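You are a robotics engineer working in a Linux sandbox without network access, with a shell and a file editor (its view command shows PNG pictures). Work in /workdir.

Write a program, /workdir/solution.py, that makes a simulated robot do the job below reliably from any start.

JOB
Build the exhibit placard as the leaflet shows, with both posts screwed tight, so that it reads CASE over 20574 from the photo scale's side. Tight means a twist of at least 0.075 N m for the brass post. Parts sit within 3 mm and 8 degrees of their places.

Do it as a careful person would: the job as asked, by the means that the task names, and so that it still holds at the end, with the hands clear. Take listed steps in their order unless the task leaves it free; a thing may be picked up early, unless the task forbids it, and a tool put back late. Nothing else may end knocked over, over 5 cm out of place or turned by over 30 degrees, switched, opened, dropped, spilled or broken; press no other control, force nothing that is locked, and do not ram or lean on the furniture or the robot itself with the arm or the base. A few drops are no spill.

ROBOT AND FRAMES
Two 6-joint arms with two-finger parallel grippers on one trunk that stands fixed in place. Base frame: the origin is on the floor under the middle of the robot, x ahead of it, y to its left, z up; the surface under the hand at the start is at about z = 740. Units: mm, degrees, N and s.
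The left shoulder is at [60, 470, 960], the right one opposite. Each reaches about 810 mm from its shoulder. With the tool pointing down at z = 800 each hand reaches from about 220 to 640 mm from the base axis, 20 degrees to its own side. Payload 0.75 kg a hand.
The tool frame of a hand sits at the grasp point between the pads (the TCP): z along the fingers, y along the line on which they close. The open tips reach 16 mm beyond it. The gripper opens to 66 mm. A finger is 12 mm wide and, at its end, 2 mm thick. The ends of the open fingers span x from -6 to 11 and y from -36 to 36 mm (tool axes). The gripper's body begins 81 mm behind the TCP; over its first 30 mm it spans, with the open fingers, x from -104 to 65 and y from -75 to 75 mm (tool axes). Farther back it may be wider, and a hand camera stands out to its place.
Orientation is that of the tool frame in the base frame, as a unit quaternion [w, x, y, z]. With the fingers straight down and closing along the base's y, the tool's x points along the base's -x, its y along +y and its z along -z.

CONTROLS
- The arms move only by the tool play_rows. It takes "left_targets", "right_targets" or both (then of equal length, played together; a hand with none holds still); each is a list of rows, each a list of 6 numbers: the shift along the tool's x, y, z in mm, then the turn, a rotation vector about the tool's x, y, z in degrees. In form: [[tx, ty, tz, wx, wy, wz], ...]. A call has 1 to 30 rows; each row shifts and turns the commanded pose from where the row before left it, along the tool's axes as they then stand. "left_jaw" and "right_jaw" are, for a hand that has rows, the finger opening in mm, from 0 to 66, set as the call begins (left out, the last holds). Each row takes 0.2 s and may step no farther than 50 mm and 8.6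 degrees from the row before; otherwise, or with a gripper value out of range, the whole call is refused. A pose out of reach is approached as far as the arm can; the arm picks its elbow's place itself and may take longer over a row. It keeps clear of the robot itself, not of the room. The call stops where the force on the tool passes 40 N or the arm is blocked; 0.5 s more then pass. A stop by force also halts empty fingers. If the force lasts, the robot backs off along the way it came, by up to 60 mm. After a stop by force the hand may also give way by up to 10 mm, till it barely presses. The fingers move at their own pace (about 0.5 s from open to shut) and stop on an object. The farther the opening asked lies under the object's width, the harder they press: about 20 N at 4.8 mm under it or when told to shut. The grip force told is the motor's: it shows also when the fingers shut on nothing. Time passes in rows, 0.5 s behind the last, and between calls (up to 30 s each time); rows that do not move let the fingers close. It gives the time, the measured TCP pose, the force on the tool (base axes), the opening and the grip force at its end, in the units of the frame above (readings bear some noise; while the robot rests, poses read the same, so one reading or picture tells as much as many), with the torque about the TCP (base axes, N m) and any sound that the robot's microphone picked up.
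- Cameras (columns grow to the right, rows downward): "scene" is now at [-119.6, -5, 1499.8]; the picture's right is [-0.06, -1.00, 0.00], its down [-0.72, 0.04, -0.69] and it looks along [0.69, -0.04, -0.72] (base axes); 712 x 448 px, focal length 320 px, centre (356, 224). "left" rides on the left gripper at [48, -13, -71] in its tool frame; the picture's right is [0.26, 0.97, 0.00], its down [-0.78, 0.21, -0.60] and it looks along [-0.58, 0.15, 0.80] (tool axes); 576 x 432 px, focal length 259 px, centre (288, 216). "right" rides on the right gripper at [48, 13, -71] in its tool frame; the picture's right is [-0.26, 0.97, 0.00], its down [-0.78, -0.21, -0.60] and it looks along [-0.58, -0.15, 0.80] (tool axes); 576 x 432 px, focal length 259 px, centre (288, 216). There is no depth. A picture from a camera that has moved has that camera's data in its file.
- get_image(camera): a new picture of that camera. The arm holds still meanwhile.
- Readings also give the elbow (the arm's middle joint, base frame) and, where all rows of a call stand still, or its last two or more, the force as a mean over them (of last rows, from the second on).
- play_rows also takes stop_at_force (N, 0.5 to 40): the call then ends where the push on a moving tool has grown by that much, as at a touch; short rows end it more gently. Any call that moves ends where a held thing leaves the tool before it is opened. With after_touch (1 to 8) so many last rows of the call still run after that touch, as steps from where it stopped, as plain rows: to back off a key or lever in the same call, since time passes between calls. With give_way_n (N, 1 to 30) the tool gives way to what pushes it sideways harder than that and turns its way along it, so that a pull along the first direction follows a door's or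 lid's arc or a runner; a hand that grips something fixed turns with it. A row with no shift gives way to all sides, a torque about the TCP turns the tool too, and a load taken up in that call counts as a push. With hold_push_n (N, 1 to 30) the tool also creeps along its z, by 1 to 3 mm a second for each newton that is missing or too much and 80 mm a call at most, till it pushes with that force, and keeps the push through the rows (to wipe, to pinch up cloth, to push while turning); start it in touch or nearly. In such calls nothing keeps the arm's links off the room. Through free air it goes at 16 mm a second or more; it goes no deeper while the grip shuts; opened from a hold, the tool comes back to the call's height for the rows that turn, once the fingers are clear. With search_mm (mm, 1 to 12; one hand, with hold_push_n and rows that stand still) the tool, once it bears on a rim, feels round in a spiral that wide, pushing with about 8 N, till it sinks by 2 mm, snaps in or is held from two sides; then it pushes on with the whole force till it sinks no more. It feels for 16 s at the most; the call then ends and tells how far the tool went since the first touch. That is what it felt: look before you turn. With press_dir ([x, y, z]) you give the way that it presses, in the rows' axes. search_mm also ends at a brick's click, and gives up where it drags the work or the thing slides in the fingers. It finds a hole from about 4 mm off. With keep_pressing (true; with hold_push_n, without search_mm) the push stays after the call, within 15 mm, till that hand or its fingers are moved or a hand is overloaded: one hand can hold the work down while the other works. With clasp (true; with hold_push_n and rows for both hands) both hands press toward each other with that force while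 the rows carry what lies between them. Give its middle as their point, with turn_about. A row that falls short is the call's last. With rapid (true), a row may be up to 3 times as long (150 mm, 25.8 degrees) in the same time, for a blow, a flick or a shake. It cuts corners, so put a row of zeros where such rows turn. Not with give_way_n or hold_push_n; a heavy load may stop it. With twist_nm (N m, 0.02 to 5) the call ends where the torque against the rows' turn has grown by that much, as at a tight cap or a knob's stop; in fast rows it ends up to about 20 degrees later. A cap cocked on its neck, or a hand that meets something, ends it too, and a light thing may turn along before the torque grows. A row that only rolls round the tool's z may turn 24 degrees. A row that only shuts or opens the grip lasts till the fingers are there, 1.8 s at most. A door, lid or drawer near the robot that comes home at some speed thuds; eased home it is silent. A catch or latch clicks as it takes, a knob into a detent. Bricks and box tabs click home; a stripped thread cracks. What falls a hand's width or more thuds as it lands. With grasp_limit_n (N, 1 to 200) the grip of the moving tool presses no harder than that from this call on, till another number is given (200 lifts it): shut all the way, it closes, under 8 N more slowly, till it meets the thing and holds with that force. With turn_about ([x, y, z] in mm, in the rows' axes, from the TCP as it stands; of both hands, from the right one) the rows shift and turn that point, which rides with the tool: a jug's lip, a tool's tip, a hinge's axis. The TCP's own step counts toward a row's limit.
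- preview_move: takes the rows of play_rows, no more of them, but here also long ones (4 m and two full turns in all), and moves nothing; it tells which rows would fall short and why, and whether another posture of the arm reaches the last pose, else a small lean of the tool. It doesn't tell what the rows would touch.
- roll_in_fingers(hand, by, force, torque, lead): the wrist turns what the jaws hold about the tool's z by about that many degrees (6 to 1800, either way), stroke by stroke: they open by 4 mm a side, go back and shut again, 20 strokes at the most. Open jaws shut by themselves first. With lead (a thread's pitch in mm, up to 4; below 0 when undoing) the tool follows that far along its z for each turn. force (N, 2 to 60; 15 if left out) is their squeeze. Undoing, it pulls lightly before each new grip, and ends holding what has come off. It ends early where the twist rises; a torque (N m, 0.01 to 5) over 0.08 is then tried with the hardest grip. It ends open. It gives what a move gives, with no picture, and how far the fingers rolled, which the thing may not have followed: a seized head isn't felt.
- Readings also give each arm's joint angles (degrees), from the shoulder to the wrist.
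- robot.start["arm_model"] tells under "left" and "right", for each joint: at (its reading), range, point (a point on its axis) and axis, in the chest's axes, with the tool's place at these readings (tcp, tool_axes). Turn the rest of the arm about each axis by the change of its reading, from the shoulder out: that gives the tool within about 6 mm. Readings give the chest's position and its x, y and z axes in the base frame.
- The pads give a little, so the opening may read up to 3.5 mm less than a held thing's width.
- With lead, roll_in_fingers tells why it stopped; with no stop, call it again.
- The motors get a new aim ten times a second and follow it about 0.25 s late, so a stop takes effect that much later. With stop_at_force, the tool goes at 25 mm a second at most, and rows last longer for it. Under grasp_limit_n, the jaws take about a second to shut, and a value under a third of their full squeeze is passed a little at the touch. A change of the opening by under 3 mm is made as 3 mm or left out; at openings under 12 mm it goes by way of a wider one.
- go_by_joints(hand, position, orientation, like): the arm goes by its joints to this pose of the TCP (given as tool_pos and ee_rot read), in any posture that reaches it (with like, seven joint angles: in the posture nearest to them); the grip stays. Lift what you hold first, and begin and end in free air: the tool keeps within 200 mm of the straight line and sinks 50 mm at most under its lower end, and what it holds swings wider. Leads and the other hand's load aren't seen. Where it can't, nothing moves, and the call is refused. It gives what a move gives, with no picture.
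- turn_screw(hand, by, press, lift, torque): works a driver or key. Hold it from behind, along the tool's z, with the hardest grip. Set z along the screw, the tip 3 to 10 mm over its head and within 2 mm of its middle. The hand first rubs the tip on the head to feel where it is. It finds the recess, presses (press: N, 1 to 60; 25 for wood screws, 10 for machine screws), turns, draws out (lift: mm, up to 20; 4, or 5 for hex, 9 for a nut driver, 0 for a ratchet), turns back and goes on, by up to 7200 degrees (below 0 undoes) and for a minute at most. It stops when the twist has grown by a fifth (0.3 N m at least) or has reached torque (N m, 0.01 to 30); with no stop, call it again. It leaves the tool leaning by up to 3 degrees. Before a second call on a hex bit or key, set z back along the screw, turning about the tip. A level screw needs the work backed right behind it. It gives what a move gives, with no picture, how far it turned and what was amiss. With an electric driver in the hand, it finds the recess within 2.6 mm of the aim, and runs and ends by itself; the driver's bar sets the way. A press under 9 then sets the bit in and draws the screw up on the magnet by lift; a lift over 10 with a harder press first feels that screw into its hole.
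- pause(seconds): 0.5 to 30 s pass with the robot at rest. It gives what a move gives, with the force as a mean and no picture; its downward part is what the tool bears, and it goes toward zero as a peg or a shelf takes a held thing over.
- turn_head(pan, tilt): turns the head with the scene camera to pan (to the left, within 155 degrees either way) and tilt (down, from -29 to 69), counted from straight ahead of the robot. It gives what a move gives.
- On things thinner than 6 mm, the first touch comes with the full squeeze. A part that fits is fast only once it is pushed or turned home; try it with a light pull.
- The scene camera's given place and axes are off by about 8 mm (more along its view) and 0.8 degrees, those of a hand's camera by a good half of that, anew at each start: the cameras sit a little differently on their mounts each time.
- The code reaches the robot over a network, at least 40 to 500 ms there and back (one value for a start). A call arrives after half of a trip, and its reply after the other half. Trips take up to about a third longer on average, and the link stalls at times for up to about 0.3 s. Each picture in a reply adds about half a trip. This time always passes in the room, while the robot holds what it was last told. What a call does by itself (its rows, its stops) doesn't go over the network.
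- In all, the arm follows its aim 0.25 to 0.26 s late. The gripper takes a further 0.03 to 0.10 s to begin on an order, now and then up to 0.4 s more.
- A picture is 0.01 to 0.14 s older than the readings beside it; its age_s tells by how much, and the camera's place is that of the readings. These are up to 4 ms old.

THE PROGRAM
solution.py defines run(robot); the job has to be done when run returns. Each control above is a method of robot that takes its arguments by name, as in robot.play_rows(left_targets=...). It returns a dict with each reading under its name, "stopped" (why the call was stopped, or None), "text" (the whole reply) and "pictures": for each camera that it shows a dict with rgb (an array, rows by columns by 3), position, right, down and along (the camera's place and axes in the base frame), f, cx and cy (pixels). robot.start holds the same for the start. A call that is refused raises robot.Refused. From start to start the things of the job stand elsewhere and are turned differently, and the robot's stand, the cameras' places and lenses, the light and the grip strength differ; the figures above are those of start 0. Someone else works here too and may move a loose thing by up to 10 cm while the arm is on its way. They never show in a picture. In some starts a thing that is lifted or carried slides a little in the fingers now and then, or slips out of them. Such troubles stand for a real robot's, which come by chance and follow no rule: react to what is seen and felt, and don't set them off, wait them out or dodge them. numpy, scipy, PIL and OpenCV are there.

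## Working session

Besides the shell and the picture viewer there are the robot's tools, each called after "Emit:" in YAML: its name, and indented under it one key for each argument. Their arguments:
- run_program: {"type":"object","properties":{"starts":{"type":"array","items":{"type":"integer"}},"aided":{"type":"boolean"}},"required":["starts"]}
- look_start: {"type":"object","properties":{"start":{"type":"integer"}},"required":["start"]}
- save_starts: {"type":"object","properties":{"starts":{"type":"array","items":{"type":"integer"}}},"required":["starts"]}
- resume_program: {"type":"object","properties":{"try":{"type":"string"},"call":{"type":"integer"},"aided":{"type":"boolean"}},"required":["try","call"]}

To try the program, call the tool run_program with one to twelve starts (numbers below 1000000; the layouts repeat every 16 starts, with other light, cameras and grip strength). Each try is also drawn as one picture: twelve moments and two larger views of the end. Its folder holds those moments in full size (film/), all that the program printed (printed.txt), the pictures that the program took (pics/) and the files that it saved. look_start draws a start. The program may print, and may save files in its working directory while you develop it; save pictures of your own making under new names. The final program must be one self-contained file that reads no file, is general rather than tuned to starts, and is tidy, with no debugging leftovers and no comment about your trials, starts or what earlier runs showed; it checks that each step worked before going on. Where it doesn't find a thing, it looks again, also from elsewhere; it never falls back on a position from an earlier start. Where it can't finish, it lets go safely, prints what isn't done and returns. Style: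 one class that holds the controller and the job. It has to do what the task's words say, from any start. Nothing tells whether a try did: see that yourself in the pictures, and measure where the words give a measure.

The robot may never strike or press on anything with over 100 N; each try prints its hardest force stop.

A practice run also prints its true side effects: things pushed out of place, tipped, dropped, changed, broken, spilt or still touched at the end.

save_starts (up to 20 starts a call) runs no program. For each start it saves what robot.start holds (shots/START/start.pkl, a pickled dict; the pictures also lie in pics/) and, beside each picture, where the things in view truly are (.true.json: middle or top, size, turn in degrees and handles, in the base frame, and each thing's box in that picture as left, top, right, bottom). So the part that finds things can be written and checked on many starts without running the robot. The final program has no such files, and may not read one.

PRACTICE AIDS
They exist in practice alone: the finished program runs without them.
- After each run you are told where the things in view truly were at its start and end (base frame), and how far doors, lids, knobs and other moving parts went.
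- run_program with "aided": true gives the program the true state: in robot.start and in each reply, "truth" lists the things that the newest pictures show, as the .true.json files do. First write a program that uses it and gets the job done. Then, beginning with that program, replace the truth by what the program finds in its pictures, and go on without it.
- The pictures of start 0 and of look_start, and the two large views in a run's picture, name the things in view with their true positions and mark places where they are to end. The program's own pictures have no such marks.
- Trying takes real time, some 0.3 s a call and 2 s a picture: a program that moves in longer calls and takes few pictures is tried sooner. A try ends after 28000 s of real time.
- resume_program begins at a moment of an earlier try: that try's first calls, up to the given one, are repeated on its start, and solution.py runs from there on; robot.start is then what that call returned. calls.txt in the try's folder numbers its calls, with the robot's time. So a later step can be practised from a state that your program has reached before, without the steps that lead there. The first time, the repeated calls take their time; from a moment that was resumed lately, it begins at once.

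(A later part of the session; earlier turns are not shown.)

```bash
cd /workdir && cat src/g_plan.py && cat dev/offplan.py
```

```text
    # ------------------------------------------------------------ choosing grips

    def pose_costs(self, arm, tools, gaps, solid):
        """How awkward each tool pose is; infinite where it is out of reach or has no room."""
        lean = tilt(tools @ DOWN)
        costs, fit = np.full(lean.shape, np.inf), lean < 66
        q = self.joints_for(arm, tools[fit])
        reached = joint_room(q) > 0
        fit[fit], q = reached, q[reached]
        free = self.room(arm, q, np.broadcast_to(gaps, fit.shape)[fit], solid, enough=10.)
        stretch = np.maximum(JOINT_RANGE[0, 2] + 24 - q[:, 2], 0) / 24
        costs[fit] = (2 * np.maximum(1 - joint_room(q) / 12, 0) ** 2 + stretch ** 2 + (lean[fit] / 45) ** 2
                      + np.where(free > 1, 2 * (1 - free / 10) ** 2, np.inf))
        return costs

    def slack(self, part, poses):
        """Grips turned askew by as much as the jaws will square up, wide or narrow, with costs and extra openings."""
        if part.kind in TILES:
            axis, angles, usual, widening = self.where(part)[2, :3], np.array([0, -13, 13, -26, 26]), 16, .6
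        else:
            axis, angles, usual, widening = X, np.array([0, -6, 6, -12, 12, -20, 20] if part.kind in BARS else [0]), 7, .3
        pads = pose(place=apply(poses, PAD))
        angles, narrow = (column[:, None] for column in grid(angles, (0, 1)))
        return (pads @ turn(axis, angles) @ inv(pads) @ poses, (angles / usual) ** 2 + 2.5 * narrow,
                abs(angles) * widening - 9 * narrow)

    def holds(self, part, seat, at_start, at_seat):
        """The arms' every grip on a part, with the best way to take it and the best turn of it in its seat."""
        T, goals, found = self.where(part), self.where(seat.parent) @ seat.T @ part.shape.spins, []
        for arm in self.arms.values():
            poses, widths, costs = part.shape.grips
            if arm.held is part:
                poses, widths, costs = np.vstack([poses, [inv(part.link.value)]]), np.r_[widths, arm.width], np.r_[costs, 0]
            approaches, askew, extra = self.slack(part, poses)
            openings = np.minimum(widths + SPREAD + extra, OPEN)
            take = np.maximum(*[self.pose_costs(arm, T @ approaches @ shift(z=-back), openings, at_start)
                                for back in (0, 55)]) + askew + costs
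            for missed in arm.misses:
                take += 5 * np.exp(-((T @ approaches - missed) ** 2 @ [4, 4, 4, 1 / 900]).sum(-1))
            if arm.held is part:
                take[:], take[0, -1] = np.inf, 0
            elif self.other(arm).held is part:
                take += 2 if len(part.shape.passes) else np.inf
            give = np.maximum(*[self.pose_costs(arm, shift(z=up) @ goals[:, None] @ poses, widths + RELEASE, at_seat)
                                for up in (0, seat.hover)])
            give += costs + (1 - goals[:, None, :3, 0] @ T[:3, 0]) / 20
            # A post goes into its hole held by the collar, and a bar from above.
            give[:, (widths < 12) | (tilt(poses @ DOWN) > 66)] = np.inf
            found += [Record(arm=arm, grip=poses[i], width=widths[i], cost=costs[i], station=None, aloft=False,
                             take=take[first, i], approach=approaches[first, i], opening=openings[first, i],
                             give=give[last, i], spin=part.shape.spins[last])
                      for i, (first, last) in enumerate(zip(take.argmin(0), give.argmin(0)))]
        return found

    def stations(self, part, avoid=boxes(), aloft=False):
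        """Poses in which a part could rest on a free piece of the table, or be passed from hand to hand."""
        draw, count, shape = self.rng.uniform, 3000, part.shape
        if aloft:
            places = shift(draw(280, 440, count), draw(-90, 90, count), TABLE + draw(130, 230, count))
            ways = self.rng.choice(shape.passes, count)
        else:
            places = shift(draw(235, 600, count), draw(-420, 520, count), TABLE)
            rests = shape.rests[1:] if part.kind == "post" else np.vstack([shape.rests[[0, 0, 0]], shape.rests])
            ways = self.rng.choice(rests, count)
        poses = places @ turn(Z, draw(-180, 180, count)) @ ways
        frames, halves = moved(poses[:, None], shape.solid)
        free = clearance(frames, halves, joined([self.kits, self.stand, self.part_solids([part]), avoid])) > 22
        nearest = (frames[..., 0, 3] - (abs(frames[..., 0, :3]) * halves).sum(-1)).min(1)
        return poses[free & (nearest > 240)][:250 if aloft else 800]

    @staticmethod
    def clashes(giver, takers):
        """For each taker's hold, infinity if the giver's hand is in its way."""
        frames, halves = gripper_boxes(takers[0].arm.hand, np.array([hold.width + SPREAD for hold in takers]))
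        solid = moved(giver.grip, gripper_boxes(giver.arm.hand, giver.width + RELEASE))
        free = clearance(np.array([hold.grip for hold in takers])[:, None] @ frames, halves, solid, 20.)
        return np.where(free > 10, 2 - free / 10, np.inf)

    def detours(self, part, holds, relay, solid, avoid, passable):
        """For each hold, the cost of the best way on to the seat that begins with a station, and that station."""
        grounded = self.stations(part, avoid)
        stations = np.vstack([grounded, self.stations(part, aloft=True)]) if passable else grounded
        aloft = np.arange(len(stations)) >= len(grounded)
        tolls = relay + 4 * (tilt(stations) > 5) * (~aloft | (part.kind != "post"))
        reach = np.array([self.pose_costs(hold.arm, stations @ hold.grip, hold.width + SPREAD, solid) for hold in holds])
        give, extra = np.array([[hold.give, hold.cost] for hold in holds]).T
        passing = np.flatnonzero(np.isfinite(reach[:, aloft]).any(1))
        takers = {i: [k for k in passing if holds[k].arm is not holds[i].arm] for i in passing}
        clashes = {i: self.clashes(holds[i], [holds[k] for k in takers[i]]) for i in passing if takers[i]}
        costs = np.full(reach.shape, np.inf)
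        for _ in range(3):
            taken = reach + (np.minimum(give, costs.min(1)) + extra)[:, None]
            onward = np.tile(np.where(aloft, np.inf, taken.min(0)), (len(holds), 1))
            for i, clash in clashes.items():
                onward[i, aloft] = (taken[takers[i]][:, aloft] + clash[:, None]).min(0)
            costs = tolls + reach + onward
        return costs.min(1), stations[costs.argmin(1)], aloft[costs.argmin(1)]

    def plan_drag(self, part):
        """A hold on one end of a bar, with a station as far along the bar's length as there is room; or None."""
        T, around, options = self.where(part), self.obstacles([], [part]), []
        poses, widths, _ = part.shape.grips
        for arm, end in itertools.product(self.arms.values(), (-1, 1)):
            places = shift(*np.outer(end * T[:2, 0], np.arange(0, 161, 20))) @ T
            frames, halves = moved(shift(z=4) @ places[:, None], part.shape.solid)
            free = clearance(frames, halves, around, 2.)
            places = places[np.logical_and.accumulate(free > free[0] - 1)]
            ends = shift(end * (halves[0, 0] - 35) - apply(poses, PAD)[:, 0]) @ poses
            costs = np.max([self.pose_costs(arm, place @ ends @ shift(z=-back), widths + SPREAD, around)
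                            for place, back in ((T, 55), (T, 0), (places[-1], 0))], 0) - len(places)
            i = costs.argmin()
            if np.isfinite(costs[i]) and len(places) > 2:
                options.append(Record(arm=arm, grip=ends[i], approach=ends[i], width=widths[i], cost=costs[i],
                                      opening=widths[i] + SPREAD, station=places[-1]))
        return min(options, key=lambda hold: hold.cost, default=None)

    def plan(self, part, seat, relay=RELAY, later=None, avoid=boxes()):
        """The hold for a part's next move: to its seat, or else to a station on the way there.

        `relay` is the cost of a station. With `later`, the obstacles as they will be at the part's turn,
        the move is always to a station, which keeps off the boxes `avoid`.
        """
        now = self.obstacles([], [part])
        holds = self.holds(part, seat, self.obstacles([arm for arm in self.arms.values() if arm.held is part], [part]),
                           later or now)
        take, give = np.array([[hold.take, hold.give] for hold in holds]).T
        totals = take + (np.inf if later else give)
        best, least = holds[totals.argmin()], totals.min()
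        if least > relay + take.min() + give.min() + 1:
            costs, stations, aloft = self.detours(part, holds, relay, joined([now, later or boxes()]), avoid,
                                                  len(part.shape.passes) and not later)
            first = (take + costs).argmin()
            if take[first] + costs[first] < least:
                best, least = holds[first], take[first] + costs[first]
                best.station, best.aloft = stations[first], aloft[first]
        if not np.isfinite(least):
            raise Setback("no grip on the %s can be reached" % part.kind)
        return best

# runs work() without the robot: python3 dev/offplan.py [n ...]; n>=16 reshuffles layout n%16
import sys,pickle,time,os; os.environ['OMP_NUM_THREADS']=os.environ['OPENBLAS_NUM_THREADS']='1'; sys.path.insert(0,'/workdir/dev')
from sol import *
from lay import things
from multiprocessing import Pool
class Fake:
    Refused=Exception
    def __init__(s,st): s.start=st
class Off(Dev):
    def __deepcopy__(s,memo):
        import copy; c=Off.__new__(Off); memo[id(s)]=c
        for sh in [*SHAPES.values(),BARE_POST,s.robot,s.reading]: memo[id(sh)]=sh
        c.__dict__.update(copy.deepcopy(s.__dict__,memo)); return c
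    out=None
    def plan(s,part,seat,*a,**k):
        h=PlacardBuilder.plan(s,part,seat,*a,**k); lean=np.degrees(np.arctan2(h.grip[2,0],-h.grip[2,2]))
        s.txt+=('!' if 'avoid' in k else '?' if k else '')+'%s:%s%d%+.0f/%.0f'%(part.kind[0],h.arm.hand[0].upper(),h.width,lean,norm(untwist(inv(h.grip)@h.approach)[3:]))
        s.txt+='(%.1f,%.1f) '%(h.take,h.give) if h.station is None else '(%.1f)'%h.take+('^' if h.aloft else '>')+('%.0f'%tilt(h.station) if tilt(h.station)>5 else '')
        s.worst=max(s.worst,h.take+(h.give if h.station is None else 0)+9*bool(k)); return h
    def pick(s,part,h):
        for a in s.arms.values(): a.held=None
        s.attach(part,h.arm,inv(h.grip),[1]*6); h.arm.gap=h.arm.width=h.width; h.arm.held=part
    def drag(s,part,h): s.txt+='DRAG%.0f(%.1f) '%(norm((h.station-s.where(part))[:3,3]),h.cost); s.worst=9; s.attach(part,None,h.station,[1]*6)
    def travel(s,arm,T,*a,**k): arm.q=s.joints_for(arm,T)
    def check_hold(s,*a): pass
    def check_row(s,*a): pass
    def set_down(s,arm,T): s.attach(arm.held,None,T,[1]*6); arm.held=None
    def do(s,part,seat):
        arm=s.fetch(part,s.entry(part,seat)); arm.held=None; s.attach(part,seat.parent,seat.T@shift(z=-4*(part.kind=='post')),[1]*6); part.placed=True; part.twist=1
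        if part.kind=='post': s.plan_stroke(part,seat)
        s.out.append(s.txt if s.worst>5.5 or s.verbose else part.kind[0]+'>' if '>' in s.txt or '^' in s.txt else ''); s.txt=''; s.worst=0
def setup(n):
    b=Off(Fake(pickle.load(open(f'/workdir/shots/{n%16}/start.pkl','rb')))); b.from_truth(things(n%16)); rng=np.random.default_rng(n); b.out=[]; b.txt=''; b.worst=0; b.verbose=False
    y0=b.where(b.base)[1,3]; b.kits=moved(shift(y=y0),KITS); b.area=WORK_AREA+[0,y0]
    if n>=16:
        dx,dy=rng.uniform(-20,20),rng.uniform(-100,85)-y0; b.kits=moved(shift(y=dy),b.kits)
        for p in b.parts: p.link.value=shift(dx,dy)@p.link.value
        pool=[(t['centre'][0],t['centre'][1]-[u for u in things(m) if u['name']=='placard base'][0]['centre'][1]) for m in range(16) for t in things(m) if t['name'].endswith('r tile')]
        tiles=[p for p in b.parts if p.kind in TILES]
        for t in tiles: t.found=False
        for t in tiles:
            while True:
                x,y=pool[rng.integers(len(pool))]+rng.normal(size=2)*15; T=shift(x,y+y0+dy,TABLE)@turn(Z,rng.uniform(0,360))
                if clearance((T@t.shape.solid[0])[None],t.shape.solid[1],b.part_solids())[0]>14: break
            t.found=True; t.link.value=T
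    for k in TILES:
        for t,i in zip(b.every(k),rng.permutation(len(TEXT[k]))): t.marks=np.zeros((len(TEXT[k]),4)); t.marks[i,0]=1
    L=b.every('leaflet')[0]; L.found=True; b.attach(L,None,shift(max(700,b.where(b.every('title')[0])[0,3]+60),b.where(b.base)[1,3],TABLE)@turn(Z,-90),[1]*6)
    b.note_parts(); return b
def one(n):
    b=setup(n); t0=time.process_time()
    try: b.work()
    except Setback as e: b.out.append(b.txt+' FAIL '+str(e))
    return '%d %s cpu %.0f'%(n,' '.join(filter(None,b.out)),time.process_time()-t0)
if __name__=='__main__':
    for r in Pool(os.cpu_count()).imap(one,list(map(int,sys.argv[1:])) or range(16)): print(r,flush=True)
```

```bash
cd /workdir && cat src/j_steps.py
```

```text
    # ------------------------------------------------------------ the steps

    @staticmethod
    def seat(parent, T, depth, hover=0):
        """A place on a part. What goes there is brought to the height `hover`, and enters by `depth`."""
        return Record(parent=parent, T=T, depth=depth, hover=max(hover, depth + HOVER), watchers=[])

    def bring(self, arm, seat):
        """Carries the held part to its seat. A bar hides that from the hand, so it halts short for a look."""
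        self.park(self.other(arm))
        arm.synced = False
        if arm.held.kind in BARS:
            self.travel(arm, self.over(arm, seat, seat.hover + 8, (0, -60)))
            self.check_hold(arm, seat)
        self.travel(arm, self.over(arm, seat, seat.hover))
        self.check_hold(arm, seat)
        if arm.held.kind in TILES:
            self.settle(arm, self.over(arm, seat, seat.hover), arm.held.link.value[:3, 3], within=2.5, tries=2)
            self.line(arm, self.over(arm, seat, seat.depth + HOVER), step=6)

    def insert(self, arm, seat):
        """Puts the held part into its seat, trying afresh whenever it lands on the rim."""
        part, aim = arm.held, np.zeros(2)
        self.bring(arm, seat)
        for attempt in range(11):
            if attempt % 4 == 0 and (attempt or part.kind in ("post", "title")):
                self.line(arm, self.over(arm, seat, seat.depth + 10))
                self.watch(arm, seat)
            scatter = self.rng.normal(size=2) * min(attempt // 3, 3) * .4
            if self.peck(arm, seat, aim + scatter) < {"post": 1 + attempt / 10, "scale": 2}.get(part.kind, 3.5):
                return
            aim = np.clip(aim - .5 * (self.offset(part, seat)[:2] - scatter), -2, 2)
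        self.line(arm, self.over(arm, seat, seat.hover), step=6)
        raise Setback("the %s doesn't go into its place" % part.kind)

    def draw_forward(self, arm, seat):
        """Slides the scale's front edge up to the frame, so that its back edge has room to drop in."""
        for pull in (2.5, 4, 5.5):
            if self.offset(arm.held, seat)[1] > -.5:
                self.line(arm, self.over(arm, seat, -3, (0, -pull)), step=2, free=False)
                self.check_hold(arm, seat)

    def tuck(self, scale, seat):
        """Wipes a scale that rests on the frame's back bar forward with the fingertips, till it drops in."""
        entry, around = self.entry(scale, seat), self.obstacles([], [scale])
        hold = min(self.holds(scale, entry, around, around), key=lambda hold: hold.give)
        arm, tool = hold.arm, pose((entry.T @ hold.spin @ hold.grip)[:3, :3]) @ shift(-4, 0, -17.5)

        def tips_at(y, z):
            return self.where(self.base) @ seat.T @ shift(0, y, z) @ tool

        self.park(self.other(arm))
        self.travel(arm, tips_at(-20, 70), OPEN)
        self.relocate(self.picture(arm), self.base)
        self.line(arm, tips_at(2, 26), jaw=0)
        self.settle(arm, tips_at(2, 24), within=1.2)
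        for y, z in ((2, 13), (-7, 11), (-20, 70)):
            self.line(arm, tips_at(y, z), step=3, free=False)
        self.attach(scale, self.base, seat.T, [1.5, 1.5, 1.5, 6, 1, .6])

    def sits(self, part, seat):
        """Whether a part, as last measured, is home in its seat."""
        T = self.where(seat.parent) @ seat.T
        gaps = [abs(untwist(inv(T @ spin) @ self.where(part))) for spin in part.shape.spins]
        gap = min(gaps, key=lambda gap: gap[5])
        height = self.offset(part, seat)[2] + gap[4] * RAD * part.shape.solid[1][0, 0] * .9
        return norm(gap[:2]) < 5 and height < (3 if part.kind in ("post", "scale") else 4.5) and gap[3:].max() < 8

    def confirm(self, part, seat, arm=None):
        """Checks that a part is in its seat: with the hand that just let it go, and if need be with more looks."""
        part.placed = bool(arm and self.track(self.picture(arm), part, .5)) and self.sits(part, seat)
        for side in (-130, -50):
            if part.placed:
                return
            view = self.look(self.middle(part), [part, self.base], part.shape.nearness, (30, 65),
                             [heading(self.where(self.base)) + side], 35)
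            if view:
                self.relocate(view, self.base)
                self.loosen(part.link, [3, 3, 3, 5, 2, 2])
                part.found = self.track(view, part, .5) is not False
            part.placed = part.found and self.sits(part, seat)
        if not part.placed:
            part.turned, part.astray = 0, part.kind in TILES
            self.stand_at(part, self.where(part), [2, 2, 2, 3, 3, 3])
            raise Setback("the %s isn't in its place" % part.kind)

    def put(self, part, seat):
        """Fetches a part and leaves it in its seat."""
        entry, part.placed = self.entry(part, seat), False
        arm = self.fetch(part, entry)
        if part.kind in TILES:
            place = part.place
            self.read_row(part.kind)
            if part.place != place or part.flip:
                self.stow(arm)
                raise Setback("the tile was misread")
        self.insert(arm, entry)
        if part.kind == "scale":
            self.draw_forward(arm, entry)
        self.let_go(arm, seat.parent)
        if part.kind == "scale":
            self.attach(part, seat.parent, seat.T, [1.5, 1.5, 1.5, 6, 1, .6])
        self.confirm(part, seat, arm)

    def plan_stroke(self, post, seat):
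        """The arm, and its tool poses from the seat, for the longest stroke round a post with the least lean.

        An arm that is nearly straight sways, so the elbow stays bent if it can.
        """
        angles, around = np.arange(0, 720, 8), self.obstacles([], [post])
        for bend, lean in itertools.product((37, 0), (0, 4, 7, 10, 13, 16)):
            options = []
            for arm, sign in itertools.product(self.arms.values(), (1, -1)):
                tools = shift(z=82) @ turn(Z, -angles) @ turn(Y, sign * lean) @ DOWN
                q = self.joints_for(arm, self.where(seat.parent) @ seat.T @ tools)
                good = (joint_room(q) > 0) & (q[:, 2] > bend) & (self.room(arm, q, 30, around, 10.) > 4)
                good[1:] &= abs(np.diff(q[:, 5])) < 90
                options += [(arm, tools[run[1:]]) for run in np.split(np.arange(len(angles)), np.flatnonzero(~good))]
            arm, tools = max(options, key=lambda option: len(option[1]))
            if len(tools) > 9:
                return arm, tools
        raise Setback("the post's top is out of reach")

    def wind(self, arm, seat, tools, width, **options):
        """One stroke round a post of that width, or with open jaws. Gives the angle and the twist, or None at a stop."""
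        self.sync(arm)
        for lower in (0, 2, 4, 4):
            self.loosen(seat.parent.link, [.4, .4, 0, 0, 0, .15])
            self.relocate(self.picture(arm), seat.parent, .55)
            poses, zero = self.where(seat.parent) @ seat.T @ shift(z=-lower) @ tools, arm.zero.value
            self.line(arm, poses[0], step=8)
            if self.settle(arm, poses[0], np.zeros(3), within=.9, tries=3) > 2.5:
                self.settle(arm, poses[0], np.zeros(3), within=2, tries=3)
            self.relax(arm)
            self.set_jaw(arm, 0 if width else 30, 4)
            if not width or abs(arm.gap - width) < 2.5:
                break
            self.set_jaw(arm, 30, 3)
        else:
            raise Setback("the fingers missed the post")
        # The stroke aims a little down, so that it never draws the post out of its thread.
        path = inverse(forward(arm.q + zero) @ inv(poses[0]) @ shift(z=-2) @ poses[1:]) - zero
        done = self.follow(arm, path, rest=0, free=False, **options)
        torque = self.reading[arm.hand + "_ft_torque"][2] if done else None
        reached = norm(untwist(inv(poses) @ self.where(arm))[:, 3:]).argmin()
        self.set_jaw(arm, 30, 3)
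        self.follow(arm, self.joints_for(arm, poses[reached::-1]), free=False)
        return reached * norm(untwist(inv(poses[0]) @ poses[1])[3:]), torque

    def screw(self, post, seat):
        """Runs an entered post down by its shaft, then tightens it by its collar, where the grip gives more twist."""
        arm, shaft = self.plan_stroke(post, seat)
        collar = turn(Z, np.arange(20, -21, -4)) @ shift(z=-39.5) @ shaft[len(shaft) // 2] @ shift(-3.5, 0, -12)
        self.park(self.other(arm))
        self.travel(arm, self.within_reach(arm, self.where(seat.parent) @ seat.T @ shift(z=72) @ shaft[0]), 40)
        self.relocate(self.picture(arm), seat.parent, .55)
        self.line(arm, self.where(seat.parent) @ seat.T @ shaft[0])
        for more in (0, 360, 720):
            torque = 0
            while post.turned < more + (1350 if torque is None else 2100):
                turned, torque = self.wind(arm, seat, shaft, 11, twist_nm=.05)
                post.turned += max(turned, 50)
            # A stroke with open jaws tells how much of the twist that is read is the wrist's own friction.
            friction, twists = self.wind(arm, seat, collar, 0)[1] or 0, []
            while len(twists) < 3 or len(twists) < 6 and sorted(twists)[-2] < TIGHT:
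                twists.append((self.wind(arm, seat, collar, 15.3)[1] or 0) - friction)
            post.twist = max(post.twist, sorted(twists)[-2], .001)
            if post.twist >= TIGHT:
                break
        self.line(arm, self.within_reach(arm, shift(z=100) @ self.where(arm)))
        self.attach(post, seat.parent, seat.T @ shift(z=-THREAD), [.2, .2, 1, .3, .3, .1])

    def entry(self, part, seat):
        """Where a part is let go. The hand must lean away from the title, so the scale goes in by its front edge."""
        tilted = shift(0, -10, 0) @ turn(X, SCALE_ROLL) @ shift(0, 12, 0) if part.kind == "scale" else np.eye(4)
        return self.seat(seat.parent, seat.T @ tilted, seat.depth, OVER_TILES * (part.kind in TILES))

    def foreseen(self, task, before=(), but=None):
        """A task's obstacles as they will be once some others are done, and were another part not there."""
        built = [moved(self.where(other.seat.parent) @ other.seat.T, other.part.shape.solid) for other in before]
        return joined([self.obstacles([], [task.part, but] + [other.part for other in before])] + built)

    def bring_forward(self, task, tasks):
        """Moves a loose part to a handier place if it is out of reach, or will be when the placard has grown."""
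        part, before = task.part, [other for other in tasks if other.step <= task.step and other is not task]
        later, seat = self.foreseen(task, before), self.entry(part, task.seat)
        cost = min(hold.take for hold in self.holds(part, seat, later, later))
        try:
            hold = self.plan(part, seat, later=later) if before and cost > 4.5 else None
        except Setback:
            hold = None
        stuck = part.kind in BARS and min(cost, hold.take if hold else cost) > HOPELESS
        by_end = self.plan_drag(part) if stuck else None
        if by_end:
            self.drag(part, by_end)
        elif hold and hold.take < cost - 1:
            self.pick(part, hold)
            self.set_down(hold.arm, hold.station)

    def ease(self, task, before=(), but=None):
        """The least cost of taking a task's part and of giving it to its seat."""
        around = self.foreseen(task, before, but)
        holds = self.holds(task.part, self.entry(task.part, task.seat), around, around)
        return np.min([(hold.take, hold.give) for hold in holds], axis=0, initial=30).sum()

    def choose(self, due):
        """The task to do first, in the order in which the parts are least in one another's way."""
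        cost = functools.cache(lambda i, before: self.ease(due[i], [due[k] for k in before]))

        def total(order):
            return 4 * due[order[0]].part.failures + sum(cost(i, frozenset(order[:n])) for n, i in enumerate(order))

        return due[min(itertools.permutations(range(len(due))), key=total)[0]]

    def make_room(self, task, tasks):
        """Moves aside the loose parts that lie on a task's seat or keep the hands from it."""
        seat = self.where(task.seat.parent) @ task.seat.T
        frames, halves = moved(shift(z=np.array([0., 30]))[:, None] @ seat, task.part.shape.solid)
        spots, cost = np.array([self.middle(task.part), seat[:3, 3]]), self.ease(task)
        for other in tasks:
            if other is task or other.part.parent or other.part.shape is SHAPES["post"]:
                continue
            blocks = clearance(frames, halves, moved(self.where(other.part), other.part.shape.solid)).min() < 1
            near = cost > AWKWARD and norm(spots - self.middle(other.part)).min() < 260
            if blocks or near and self.ease(task, but=other.part) < cost - 3:
                hold = self.plan(other.part, self.entry(other.part, other.seat), later=ROOM,
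                                 avoid=(pose(place=spots), np.full((2, 3), 150.)))
                self.pick(other.part, hold)
                self.set_down(hold.arm, hold.station)
                cost = self.ease(task)

    # ------------------------------------------------------------ the job

    def on_base(self, part):
        return apply(inv(self.where(self.base)), self.where(part)[:3, 3])

    def tasks(self):
        """The leaflet's steps, with each part's seat."""
        rail_foot, title_foot = PLATE + SHOULDER - 2 * THREAD, PLATE + POST - 2 * THREAD - SOCKET
        rail, title, scale = (self.every(kind)[0] for kind in BARS)

        def rightness(post):
            x, y, z = self.on_base(post)
            return x if norm([abs(x) - HOLE, y - ROW, z - PLATE]) < 15 else x / 1000

        posts = sorted(self.every("post"), key=rightness)
        steps = [[(post, side * HOLE, ROW, PLATE - THREAD, THREAD) for post, side in zip(posts, (-1, 1))],
                 [(tile, PITCH * (tile.place - 2), ROW, PLATE - SLOT, SLOT) for tile in self.read_row("number")],
                 [(rail, 0, ROW, rail_foot, POST - SHOULDER)],
                 [(tile, PITCH * (tile.place - 1.5), ROW, rail_foot + 18 - SLOT, SLOT) for tile in self.read_row("letter")],
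                 [(title, 0, ROW, title_foot, SOCKET)], [(scale, 0, FRAME, PLATE, 4)]]
        tasks = [Record(step=step, part=part, seat=self.seat(self.base, shift(x, y, z), depth))
                 for step, rows in enumerate(steps) for part, x, y, z, depth in rows]
        for task in tasks:
            if task.part.kind == "letter" and rail.placed:
                facing = turn(Z, 180 * (rail.link.value[0, 0] < 0))
                task.seat.parent, task.seat.T = rail, facing @ shift(0, -ROW, -rail_foot) @ task.seat.T
        return tasks

    def open_tasks(self):
        return [task for task in self.tasks() if not task.part.placed or task.part.kind == "post" and not task.part.twist]

    def do(self, part, seat):
        """Does what is still to be done for one part."""
        part.failures += 1
        if not hasattr(part.parent, "hand") and self.sits(part, seat):
            self.attach(part, seat.parent, inv(self.where(seat.parent)) @ self.where(part), np.ones(6))
            self.confirm(part, seat)
        elif part.kind == "scale" and not part.parent and norm(self.on_base(part) - seat.T[:3, 3]) < 8:
            self.tuck(part, seat)
            self.confirm(part, seat)
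        else:
            self.put(part, seat)
        if part.kind == "post":
            self.screw(part, seat)

    def work(self):
        """Does the open tasks, step by step."""
        cleared = None
        while self.open_tasks():
            tasks = self.open_tasks()
            due = [task for task in tasks if task.step == tasks[0].step]
            # After a setback a part gets one more try from the hand; then it is set down and taken afresh.
            begun = [task for task in due if hasattr(task.part.parent, "hand") and task.part.failures % 2]
            if begun:
                self.do(begun[0].part, begun[0].seat)
                continue
            for arm in self.arms.values():
                self.stow(arm)
            covered = {"rail": "number", "title": "letter"}.get(due[0].part.kind)
            if covered and not due[0].part.failures:
                self.check_row(covered)
            if due[0].step != cleared:
                cleared = due[0].step
                for task in tasks:
                    if task.part.kind != "post" and not task.part.parent:
                        self.bring_forward(task, tasks)
            task = self.choose(due)
            self.make_room(task, tasks)
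            self.do(task.part, task.seat)

    def review(self, kinds):
        """Looks at the placard from the front. Gives the tasks, for those kinds of part, that don't seem done."""
        parts = [part for part in self.parts if part.kind in kinds]
        verdicts = {id(part): set() for part in parts}
        for x in (-80, 80):
            near = [part for part in parts if self.on_base(part)[0] * x > -800]
            middle = apply(self.where(self.base), [x, 0, np.mean([self.on_base(part)[2] for part in near]) + 25])
            view = self.look(middle, near, (170, 230), (25, 45), [heading(self.where(self.base)) - 90], 25)
            for part in near if view and self.relocate(view, self.base) else ():
                self.loosen(part.link, [1, 1, 1, 2, 1, .3])
                verdicts[id(part)].add(self.track(view, part, .5))
        return [task for task in self.tasks() if task.part.kind in kinds and (
            verdicts[id(task.part)] - {None} == {False} or not self.sits(task.part, task.seat)
            or task.part.kind in TILES and task.part.flip)]

    def check_row(self, kind):
        """Reads a row of tiles before it is covered. A tile that is wrong there is to be done again."""
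        wrong = [task for task in self.review([kind]) if task.part.failures < 4]
        for task in wrong:
            task.part.placed = False
            self.stand_at(task.part, self.where(task.part), [1, 1, 1, 2, 2, 2])
        if wrong:
            raise Setback("the row of %ss doesn't read right" % kind)

    def recover(self):
        """After a setback, notes what has slipped out and draws the hands back."""
        self.upset, self.unseen = True, boxes()
        for arm in self.arms.values():
            part = arm.held
            if part and arm.gap < 6:
                self.attach(part, None, self.where(part), np.zeros(6))
                arm.held, part.found = None, False
            if arm.held:
                self.line(arm, self.within_reach(arm, shift(z=100) @ self.where(arm)))
                self.check_hold(arm, swing=35)
            elif self.room(arm, arm.q[None], arm.gap)[0] < 20:
                self.set_jaw(arm, min(max(arm.gap + RELEASE, 30), OPEN))
                self.line(arm, self.within_reach(arm, self.where(arm) @ shift(z=-55)))

    def finish(self):
        """Sets down whatever is still held, and draws both hands clear."""
        for arm in self.arms.values():
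            try:
                self.stow(arm)
                self.park(arm)
            except (Setback, self.robot.Refused) as trouble:
                print("The %s hand isn't clear: %s." % (arm.hand, trouble))

    def build(self):
        amiss = []
        for attempt in range(16):
            try:
                if attempt:
                    self.recover()
                if not self.base.measured:
                    self.calibrate()
                self.survey()
                self.work()
                amiss = ["a %s isn't seen in its place" % task.part.kind for task in self.review(TILES + BARS)]
                break
            except (Setback, self.robot.Refused) as trouble:
                print("Setback: %s." % trouble)
        amiss += ["the %s isn't fitted" % task.part.kind for task in self.open_tasks()]
        amiss += ["a post may not be tight" for post in self.every("post") if post.placed and post.twist < TIGHT]
        self.finish()
        print("Not done: %s." % "; ".join(amiss) if amiss else "The placard is built.")


def run(robot):
    PlacardBuilder(robot).build()
```

```bash
cd /workdir && cat src/h_handle.py src/f_travel.py src/e_motion.py
```

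```text
    # ------------------------------------------------------------ handling

    def sight(self, arm, part):
        """Measures a part that the hand is about to take."""
        view, was = self.picture(arm), self.middle(part)
        gone = self.relocate(view, part) is False or norm(self.middle(part) - was) > 25
        if gone or not part.parent and part.failures < 4 and self.has_slid(view, part):
            part.found = part.parent is not None
            raise Setback("the %s is not where it was" % part.kind)

    def in_hand(self, arm, sigmas):
        """The covariance of a held part for errors given in the tool's axes, about the pads."""
        carry = adjoint(inv(arm.held.link.value) @ shift(*PAD))
        return carry @ np.diag(np.square(sigmas)) @ carry.T

    @staticmethod
    def off_collar(arm):
        """Whether the fingers have slid from a post's collar to its thinner shaft."""
        return arm.held.kind == "post" and 6 < arm.gap < 12.5 < arm.width

    def check_hold(self, arm, seat=None, swing=8):
        """Measures how a part sits in the fingers, and with the same pictures where its seat is."""
        part = arm.held
        if arm.gap < 6:
            raise Setback("the %s has slipped out" % part.kind)
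        if self.off_collar(arm):
            arm.width = 11
            self.attach(part, arm, part.link.value @ shift(z=-22), [2, 2, 10, 4, 4, 1])
        self.loosen(part.link, self.in_hand(arm, [.25, .05, .25, .05, .3, .05]))
        seen = []
        for eye in [*seat.watchers, arm] if seat else [arm]:
            view = self.picture(eye)
            if seat:
                seen.append(self.relocate(view, self.base, .45))
            if seat and seat.parent is not self.base:
                self.track(view, seat.parent, .35)
            self.track(view, part, .5, self.in_hand(arm, [6, .3, 7, .4, swing, .4]))
        if False in seen and True not in seen and part.failures < 3:
            raise Setback("the base is not where it was")

    def watch(self, arm, seat):
        """Has the free hand's camera look on from the side, as the holder's own sees depth poorly."""
        part, foot = arm.held, self.where(arm.held)[:3, 3]
        eye = apply(self.where(arm), arm.mount.value[:3, 3]) - foot
        distance, width = ((230, 300), 15) if part.kind in BARS else ((160, 230), 30)
        view = self.look(foot + 25 * Z, [part, self.base], distance, (22, 45),
                         np.arctan2(eye[1], eye[0]) / RAD + np.array([-90, 90]), width)
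        seat.watchers = [view and view.arm]
        self.check_hold(arm, seat)
        if view and part.kind == "title":
            shifts = np.arange(-20, 21, 2)
            slid = shifts[(self.lengthwise(view, part, shifts) - abs(shifts) / 5).argmax()]
            part.link.value = part.link.value @ shift(slid)
            self.loosen(part.link, [3, 0, 0, 0, 0, 0])

    def grasp(self, part, hold):
        """Shuts a hand on a part, and gives the pose in which that lay. A grip that fails is shunned from then on."""
        arm = hold.arm
        if self.other(arm).held is not part:
            self.park(self.other(arm))
        arm.misses.append(self.where(part) @ hold.approach)
        self.travel(arm, self.where(part) @ hold.approach @ shift(z=-65), hold.opening)
        self.sight(arm, part)
        self.line(arm, self.where(part) @ hold.approach @ shift(z=-24))
        self.sight(arm, part)
        self.line(arm, self.where(part) @ hold.approach, step=8)
        if self.settle(arm, self.where(part) @ hold.approach, within=1.2, tries=2) > 12:
            raise Setback("the fingers don't get round the %s" % part.kind)
        error = untwist(shift(*-PAD) @ inv(self.where(arm)) @ self.where(part) @ hold.approach @ shift(*PAD))
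        askew = norm(untwist(inv(hold.grip) @ hold.approach)[3:])
        self.set_jaw(arm, 0, 5)
        if abs(arm.gap - hold.width + 1) > 4:
            raise Setback("the grip on the %s failed" % part.kind)
        arm.misses.pop()
        arm.held, arm.width, lay = part, hold.width, self.where(part)
        self.attach(part, arm, shift(*PAD) @ twist(error * [1, 0, 1, 0, 1, 0]) @ shift(*-PAD) @ inv(hold.grip), [0] * 6)
        sigmas = np.array([1, .4, .8, .6, 4 if part.kind == "post" else 1, .4])
        self.loosen(part.link, self.in_hand(arm, sigmas + askew * np.array([.1, 0, .05, .3, .1, .05])))
        return lay

    def pick(self, part, hold):
        """Takes a part from where it lies, or from the other hand."""
        arm, lay = hold.arm, self.grasp(part, hold)
        if self.other(arm).held is part:
            self.let_go(self.other(arm))
        else:
            self.lift(arm, lay)
        part.shape = BARE_POST if part.kind == "post" else part.shape
        self.check_hold(arm)

    def lift(self, arm, lay):
        """Lifts what was gripped at `lay`. A stored post that slides is still in its hole, and is left there."""
        part, taken = arm.held, self.where(arm)
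        self.line(arm, self.within_reach(arm, shift(z=45 if part.kind == "post" else 60) @ taken, 600), step=6)
        if part.shape is SHAPES["post"] and self.off_collar(arm):
            self.line(arm, shift(z=28) @ taken, step=4, free=False)
            self.let_go(arm)
            self.stand_at(part, lay, [3, 3, .2, 3, 3, 1])
            raise Setback("the post has slid in the fingers")

    def drag(self, part, hold):
        """Draws a bar along the table to the hold's station."""
        lay = self.grasp(part, hold)
        self.line(hold.arm, shift(*(hold.station - lay)[:2, 3], 3) @ self.where(hold.arm), step=6, free=False)
        self.let_go(hold.arm)
        self.loosen(part.link, self.levelled(part, [3, 3, 2, 3, 1, 2]))

    def let_go(self, arm, parent=None):
        """Opens the jaws a little and draws them back. What they held is left with `parent`."""
        part, arm.held = arm.held, None
        if part.parent is arm:
            self.attach(part, parent, inv(self.where(parent)) @ self.where(part), [1, 1, 1, 1.5, 1.5, 1.5])
        self.relax(arm)
        self.set_jaw(arm, arm.width + RELEASE, 4)
        self.line(arm, self.within_reach(arm, self.where(arm) @ shift(z=-50), 600), step=8)

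    def over(self, arm, seat, height, aim=(0, 0)):
        """The tool pose that has the held part at a height over its seat."""
        return self.where(seat.parent) @ shift(*aim, height) @ seat.T @ inv(arm.held.link.value)

    def offset(self, part, seat):
        """How far a part is from its seat, in the axes of what carries that."""
        error = inv(self.where(seat.parent)) @ self.where(part)
        return untwist(pose(error[:3, :3] @ seat.T[:3, :3].T, error[:3, 3] - seat.T[:3, 3]))

    def height(self, part, seat):
        """How far the higher end of a part is above its seat."""
        offset = self.offset(part, seat)
        return offset[2] + abs(offset[4]) * RAD * part.shape.solid[1][0, 0] * .9

    def lower(self, arm, seat, aim, level, step=4.):
        """Lowers the held part step by step till it is borne, or down to a height over its seat."""
        wanted = height = self.offset(arm.held, seat)[2]
        while height - wanted < (4 if arm.force[2] > 5 else 8) and wanted > level:
            wanted -= step
            if not self.line(arm, self.over(arm, seat, wanted, aim), step=3, free=False):
                break
            height = self.offset(arm.held, seat)[2]

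    def peck(self, arm, seat, aim):
        """Brings the held part down on its seat from just above. Gives the height at which it is borne."""
        self.line(arm, self.over(arm, seat, seat.depth + 10, aim))
        self.check_hold(arm, seat)
        if self.settle(arm, self.over(arm, seat, seat.depth + 3.5, aim), arm.held.link.value[:3, 3], within=.6) > 9:
            raise Setback("the %s is caught on something" % arm.held.kind)
        for level in [*np.arange(seat.depth - 10, 8, -24), -12]:
            self.lower(arm, seat, aim, level)
            self.check_hold(arm, seat)
            if self.height(arm.held, seat) > level + 5:
                break
        if arm.held.kind == "title" and self.offset(arm.held, seat)[2] < seat.depth - 5:
            self.coax(arm, seat)
        return self.height(arm.held, seat)

    def coax(self, arm, seat):
        """Swings a title that is on one post only, till it drops onto both. Lifted, it could cant and stick."""
        for swing in (0, 1.5, -1.5, 3, -3, 4.5, -4.5):
            if self.height(arm.held, seat) > 3.5:
                self.line(arm, self.over(arm, seat, self.offset(arm.held, seat)[2] - 2, (0, swing)), step=1, free=False)
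                self.lower(arm, seat, (0, swing), -12)
                self.check_hold(arm, seat)

    def set_down(self, arm, T):
        """Leaves the held part on the table."""
        seat = self.seat(None, T, 0)
        self.park(self.other(arm))
        self.travel(arm, self.over(arm, seat, 20))
        self.check_hold(arm)
        self.line(arm, self.over(arm, seat, 6))
        self.line(arm, self.over(arm, seat, -3), step=3, free=False)
        part = arm.held
        self.let_go(arm)
        self.stand_at(part, shift(*(self.where(part) - T)[:2, 3]) @ T, [2, 2, .2, .1, .1, 3])

    def stow(self, arm):
        """Sets down what a hand holds, if anything, wherever that is easiest."""
        if arm.held:
            stations = self.stations(arm.held)
            costs = self.pose_costs(arm, stations @ inv(arm.held.link.value), OPEN, self.obstacles([], [arm.held]))
            self.set_down(arm, stations[(costs + tilt(stations) / 20).argmin()])

    def fetch(self, part, seat):
        """Gets a part into a hand that can bring it to its seat, and turns the seat to suit."""
        for moves in range(7):
            hold = self.plan(part, seat, RELAY * (1 + moves))
            if hold.arm is not part.parent:
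                self.pick(part, hold)
            if hold.station is None:
                seat.T = seat.T @ hold.spin
                return hold.arm
            if hold.aloft:
                self.park(self.other(hold.arm))
                self.travel(hold.arm, hold.station @ inv(part.link.value))
                self.check_hold(hold.arm)
            else:
                self.set_down(hold.arm, hold.station)
        raise Setback("the %s can't be brought within reach" % part.kind)

    # ------------------------------------------------------------ free ways

    def obstacles(self, arms, but=()):
        """The room, the given arms and all parts but some, as boxes."""
        return joined([ROOM, self.kits, self.stand, self.unseen, self.part_solids(but), *map(self.arm_solid, arms)])

    def room(self, arm, q, gap, solid=None, enough=40.):
        """The arm's clearance for each of the joint readings q: from the solid, or loaded from all."""
        links = link_frames(q + arm.zero.value)
        tools = (arm.stand.value @ links[-1] @ arm.play.value)[:, None]
        own = [moved(tools, gripper_boxes(arm.hand, gap)), moved(arm.stand.value @ links[2][:, None], FOREARM_BOX)]
        if solid is None:
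            solid = self.obstacles([self.other(arm)], [arm.held])
            own += [moved(tools @ arm.held.link.value, arm.held.shape.solid)] if arm.held else []
        frames, halves = zip(*own)
        return clearance(np.concatenate(frames, 1), np.vstack(halves), solid, enough)

    def other(self, arm):
        return self.arms[OTHER[arm.hand]]

    def within_reach(self, arm, T, limit=594.):
        """The pose T, drawn toward the shoulder if the arm would be stretched there."""
        wrist = T[:3, 3] - WRIST * T[:3, 2] - arm.stand.value[:3, 3]
        excess = norm(wrist[:2]) - np.sqrt(max(limit ** 2 - wrist[2] ** 2, 0))
        return shift(*-unit(wrist[:2]) * max(excess, 0)) @ T

    @staticmethod
    def eased(corners, pace=1.):
        """Joint readings, one for each row, that start and stop gently at each corner."""
        path = []
        for a, b in zip(corners, corners[1:]):
            step = untwist(inv(forward(a)) @ forward(b))
            size = max(norm(step[:3]) / 26, norm(step[3:]) / 5, abs(b - a).max() / 5.5) / pace
            if size > .02:
                count = int(size) + 2
                path.append(a + np.outer(1 - np.cos(np.arange(1, count + 1) * np.pi / count), b - a) / 2)
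        return np.vstack(path) if path else corners[-1][None]

    def travel(self, arm, T, jaw=None, pace=1.):
        """Takes the tool to T on a way that keeps clear of everything known."""
        self.sync(arm)
        gap = max(arm.gap, jaw or 0)
        ends = arm.q, self.joints_for(arm, T)
        near = self.room(arm, np.array(ends), gap)

        def raised(q, height, back=0.):
            tool = shift(z=height) @ self.tool_at(arm, q)
            inward = unit(arm.stand.value[:2, 3] - tool[:2, 3])
            q = self.joints_for(arm, self.within_reach(arm, shift(*inward * back) @ tool))
            return np.clip(q, *JOINT_RANGE)

        lifts = ((0, 0), (45, 0), (90, 0), (150, 0), (210, 0), (90, 90), (180, 120), (270, 120))
        options = sorted(itertools.product(lifts, repeat=2), key=lambda pair: np.sum(pair))
        best = None
        for first, last in options:
            corners = [ends[0], raised(ends[0], *first) if first[0] else ends[0],
                       raised(ends[1], *last) if last[0] else ends[1], ends[1]]
            path = self.eased(corners, .8)
            places = self.tool_at(arm, np.vstack([ends[0], path]))[:, :3, 3]
            gone = np.cumsum(norm(np.diff(places, axis=0)))
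            wanted = np.minimum(np.minimum(near[0] + .15 * gone, near[1] + .15 * (gone[-1] - gone)) - 2, 26)
            spare = (self.room(arm, path, gap, enough=28.) - wanted).min()
            if best is None or spare > best[0]:
                best = spare, corners
            if spare >= 0:
                break
        if best[0] < -18:
            raise Setback("no free way for the %s arm" % arm.hand)
        if not self.follow(arm, self.eased(best[1], pace), jaw, rest=2):
            raise Setback("the %s arm was stopped on its way" % arm.hand)

    def park(self, arm):
        """Draws an arm back to its own side, out of the other's way and the scene camera's view."""
        rest = shift(300, 520 * SIDE[arm.hand], 1030) @ DOWN
        if norm(self.where(arm)[:3, 3] - rest[:3, 3]) > 60:
            self.travel(arm, rest, None if arm.held else OPEN)

    # ------------------------------------------------------------ looking

    def viewpoint(self, arm, point, parts, distance, elevation, sides, width, count=900):
        """A tool pose from which that arm's camera sees most of the parts round a point, and its merit."""
        draw = self.rng.uniform
        aim = turn(X, -draw(8, 24, count)) @ turn(Y, draw(-12, 12, count))
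        cameras = (shift(*point) @ turn(Z, self.rng.choice(sides, count) + draw(-width, width, count))
                   @ turn(Y, 90 - draw(*elevation, count)) @ shift(z=draw(*distance, count)) @ DOWN
                   @ turn(Z, draw(-180, 180, count)) @ aim)
        tools = cameras @ inv(arm.mount.value)
        q = self.joints_for(arm, tools)
        effort = abs(q - arm.q) @ [.012, .012, .012, .006, .008, .005] + np.maximum(tilt(tools @ DOWN) - 45, 0) / 30
        fit = np.flatnonzero(joint_room(q) > 4)
        fit = fit[np.argsort(effort[fit])[:120]]
        fit = fit[self.room(arm, q[fit], OPEN, enough=26.) > 24][:36]
        lens = Record(f=arm.view.f, centre=arm.view.centre, free=arm.view.inside, arm=arm)
        lens.free = cv2.erode((finger_mask(lens, arm.mount.value, OPEN) & lens.free).astype(np.uint8),
                              np.ones((21, 21), np.uint8)) > 0
        merit = -effort[fit]
        for part in parts:
            T = self.where(part)
            few = part.shape.edges[self.rng.permutation(len(part.shape.edges))[:160]]
            covered = self.screened(lens, part, cameras[fit, :3, 3], apply(T, few[:, :3]))
            for i, camera in enumerate(cameras[fit]):
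                points, _, normals, shown = project(lens, inv(camera) @ T, few)
                shown &= ~covered[i]
                slopes = edge_slopes(lens, inv(camera) @ T, points[shown], normals[shown]) * [1, 1, 1, .7, .7, .7]
                merit[i] += np.linalg.slogdet(np.eye(6) + slopes.T @ slopes / 8)[1] / 2 + 2 * shown.mean()
        return (tools[fit[merit.argmax()]], merit.max()) if len(fit) else (None, -np.inf)

    def look(self, point, parts, distance, elevation=(35, 85), sides=(0,), width=180, arms=None):
        """Takes a picture of the parts with the best placed empty hand, from near the given sides if it can."""
        arms = arms or [arm for arm in self.arms.values() if not arm.held]
        for more in range(4):
            ranges = np.multiply(distance, (1, 1 + .4 * more)), np.add(elevation, (-4 * more, 8 * more)).clip(15, 88)
            choices = [(*self.viewpoint(arm, point, parts, *ranges, sides, width + 35 * more), arm) for arm in arms]
            T, _, arm = max(choices, key=lambda choice: choice[1], default=[None] * 3)
            if T is not None:
                if not any(part is self.other(arm).held for part in parts):
                    self.park(self.other(arm))
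                self.travel(arm, T, OPEN)
                return self.picture(arm)
        return None

    # ------------------------------------------------------------ moving

    def joints_for(self, arm, T):
        """The joint readings at which the tool truly stands at T."""
        return inverse(inv(arm.stand.value) @ T @ inv(arm.play.value)) - arm.zero.value

    def tool_at(self, arm, q):
        return arm.stand.value @ forward(q + arm.zero.value) @ arm.play.value

    def command(self, arm, targets, jaw=None, **options):
        """Plays commanded poses as rows. True if the arm went through with them."""
        rows, last = [], arm.command
        for target in targets:
            step = untwist(inv(last) @ target)
            count = int(max(norm(step[:3]) / 48, norm(step[3:]) / 8.3)) + 1
            for following in between(last, target, np.arange(1, count + 1) / count):
                rows.append(untwist(inv(last) @ following).tolist())
                last = following
        if jaw is not None:
            options[arm.hand + "_jaw"] = float(jaw)
        for chunk in np.array_split(rows, (len(rows) + 29) // 30):
            reply = self.call("play_rows", **{arm.hand + "_targets": chunk.tolist()}, **options)
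            if reply["stopped"] or "out of reach" in reply["text"]:
                arm.command, arm.way, arm.synced = self.read_tool(arm.hand), np.zeros(6), False
                return False
        arm.command = last
        return True

    def sync(self, arm):
        """Makes the robot's command known, by a short move up. The tool must be in free air."""
        if arm.synced:
            return
        T = self.within_reach(arm, shift(z=10) @ self.read_tool(arm.hand))
        x, y, z, w = Rotation.from_matrix(T[:3, :3]).as_quat()
        try:
            self.call("go_by_joints", hand=arm.hand, position=T[:3, 3].tolist(), orientation=[w, x, y, z],
                      like=self.reading[arm.hand + "_joint angles"])
        except self.robot.Refused:
            return
        arm.synced, arm.trim = not self.reading["stopped"], np.zeros(6)
        arm.command = T if arm.synced else self.read_tool(arm.hand)

    def follow(self, arm, path, jaw=None, rest=1, free=True, **options):
        """Leads the joints through the readings in `path`, making up for their sag and friction."""
        targets, last = [], arm.q
        for q in path:
            moves = abs(q - last) > [.03, .08, .1, .15, .15, .15]
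            arm.way, last = np.where(moves, np.sign(q - last), arm.way), np.where(moves, q, last)
            sag, friction = joint_give(q)
            targets.append(arm.shoulder @ forward(last + arm.way * friction - sag - arm.trim))
        done = self.command(arm, targets + targets[-1:] * rest, jaw, **options)
        if done and free:
            arm.trim = np.clip(arm.trim + (arm.q - last) * [.9, .9, .9, .6, .6, .8], -TRIM_LIMIT, TRIM_LIMIT)
        return done

    def line(self, arm, T, step=12., **options):
        """Moves the tool straight to T."""
        now = self.where(arm)
        change = untwist(inv(now) @ T)
        count = int(max(norm(change[:3]) / step, norm(change[3:]) * 4 / step)) + 1
        return self.follow(arm, self.joints_for(arm, between(now, T, np.arange(1, count + 1) / count)), **options)

    def settle(self, arm, T, point=PAD, within=.5, tries=4):
        """Corrects the tool till a point of it lies where T would have it. Gives what is left."""
        for remaining in range(tries, -1, -1):
            error = inv(T) @ self.where(arm)
            miss = T[:3, :3] @ (apply(error, point) - point)
            left = max(norm(miss * [1, 1, .4]), norm(untwist(error)[3:]) * 1.2)
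            if left < within or not remaining:
                return left
            self.line(arm, T)

    def set_jaw(self, arm, gap, rows=3):
        self.command(arm, [arm.command] * rows, gap)

    def relax(self, arm):
        """Takes the lead out of the command, so that the arm neither presses nor creeps."""
        arm.way = np.zeros(6)
        self.follow(arm, [arm.q], free=False)
```

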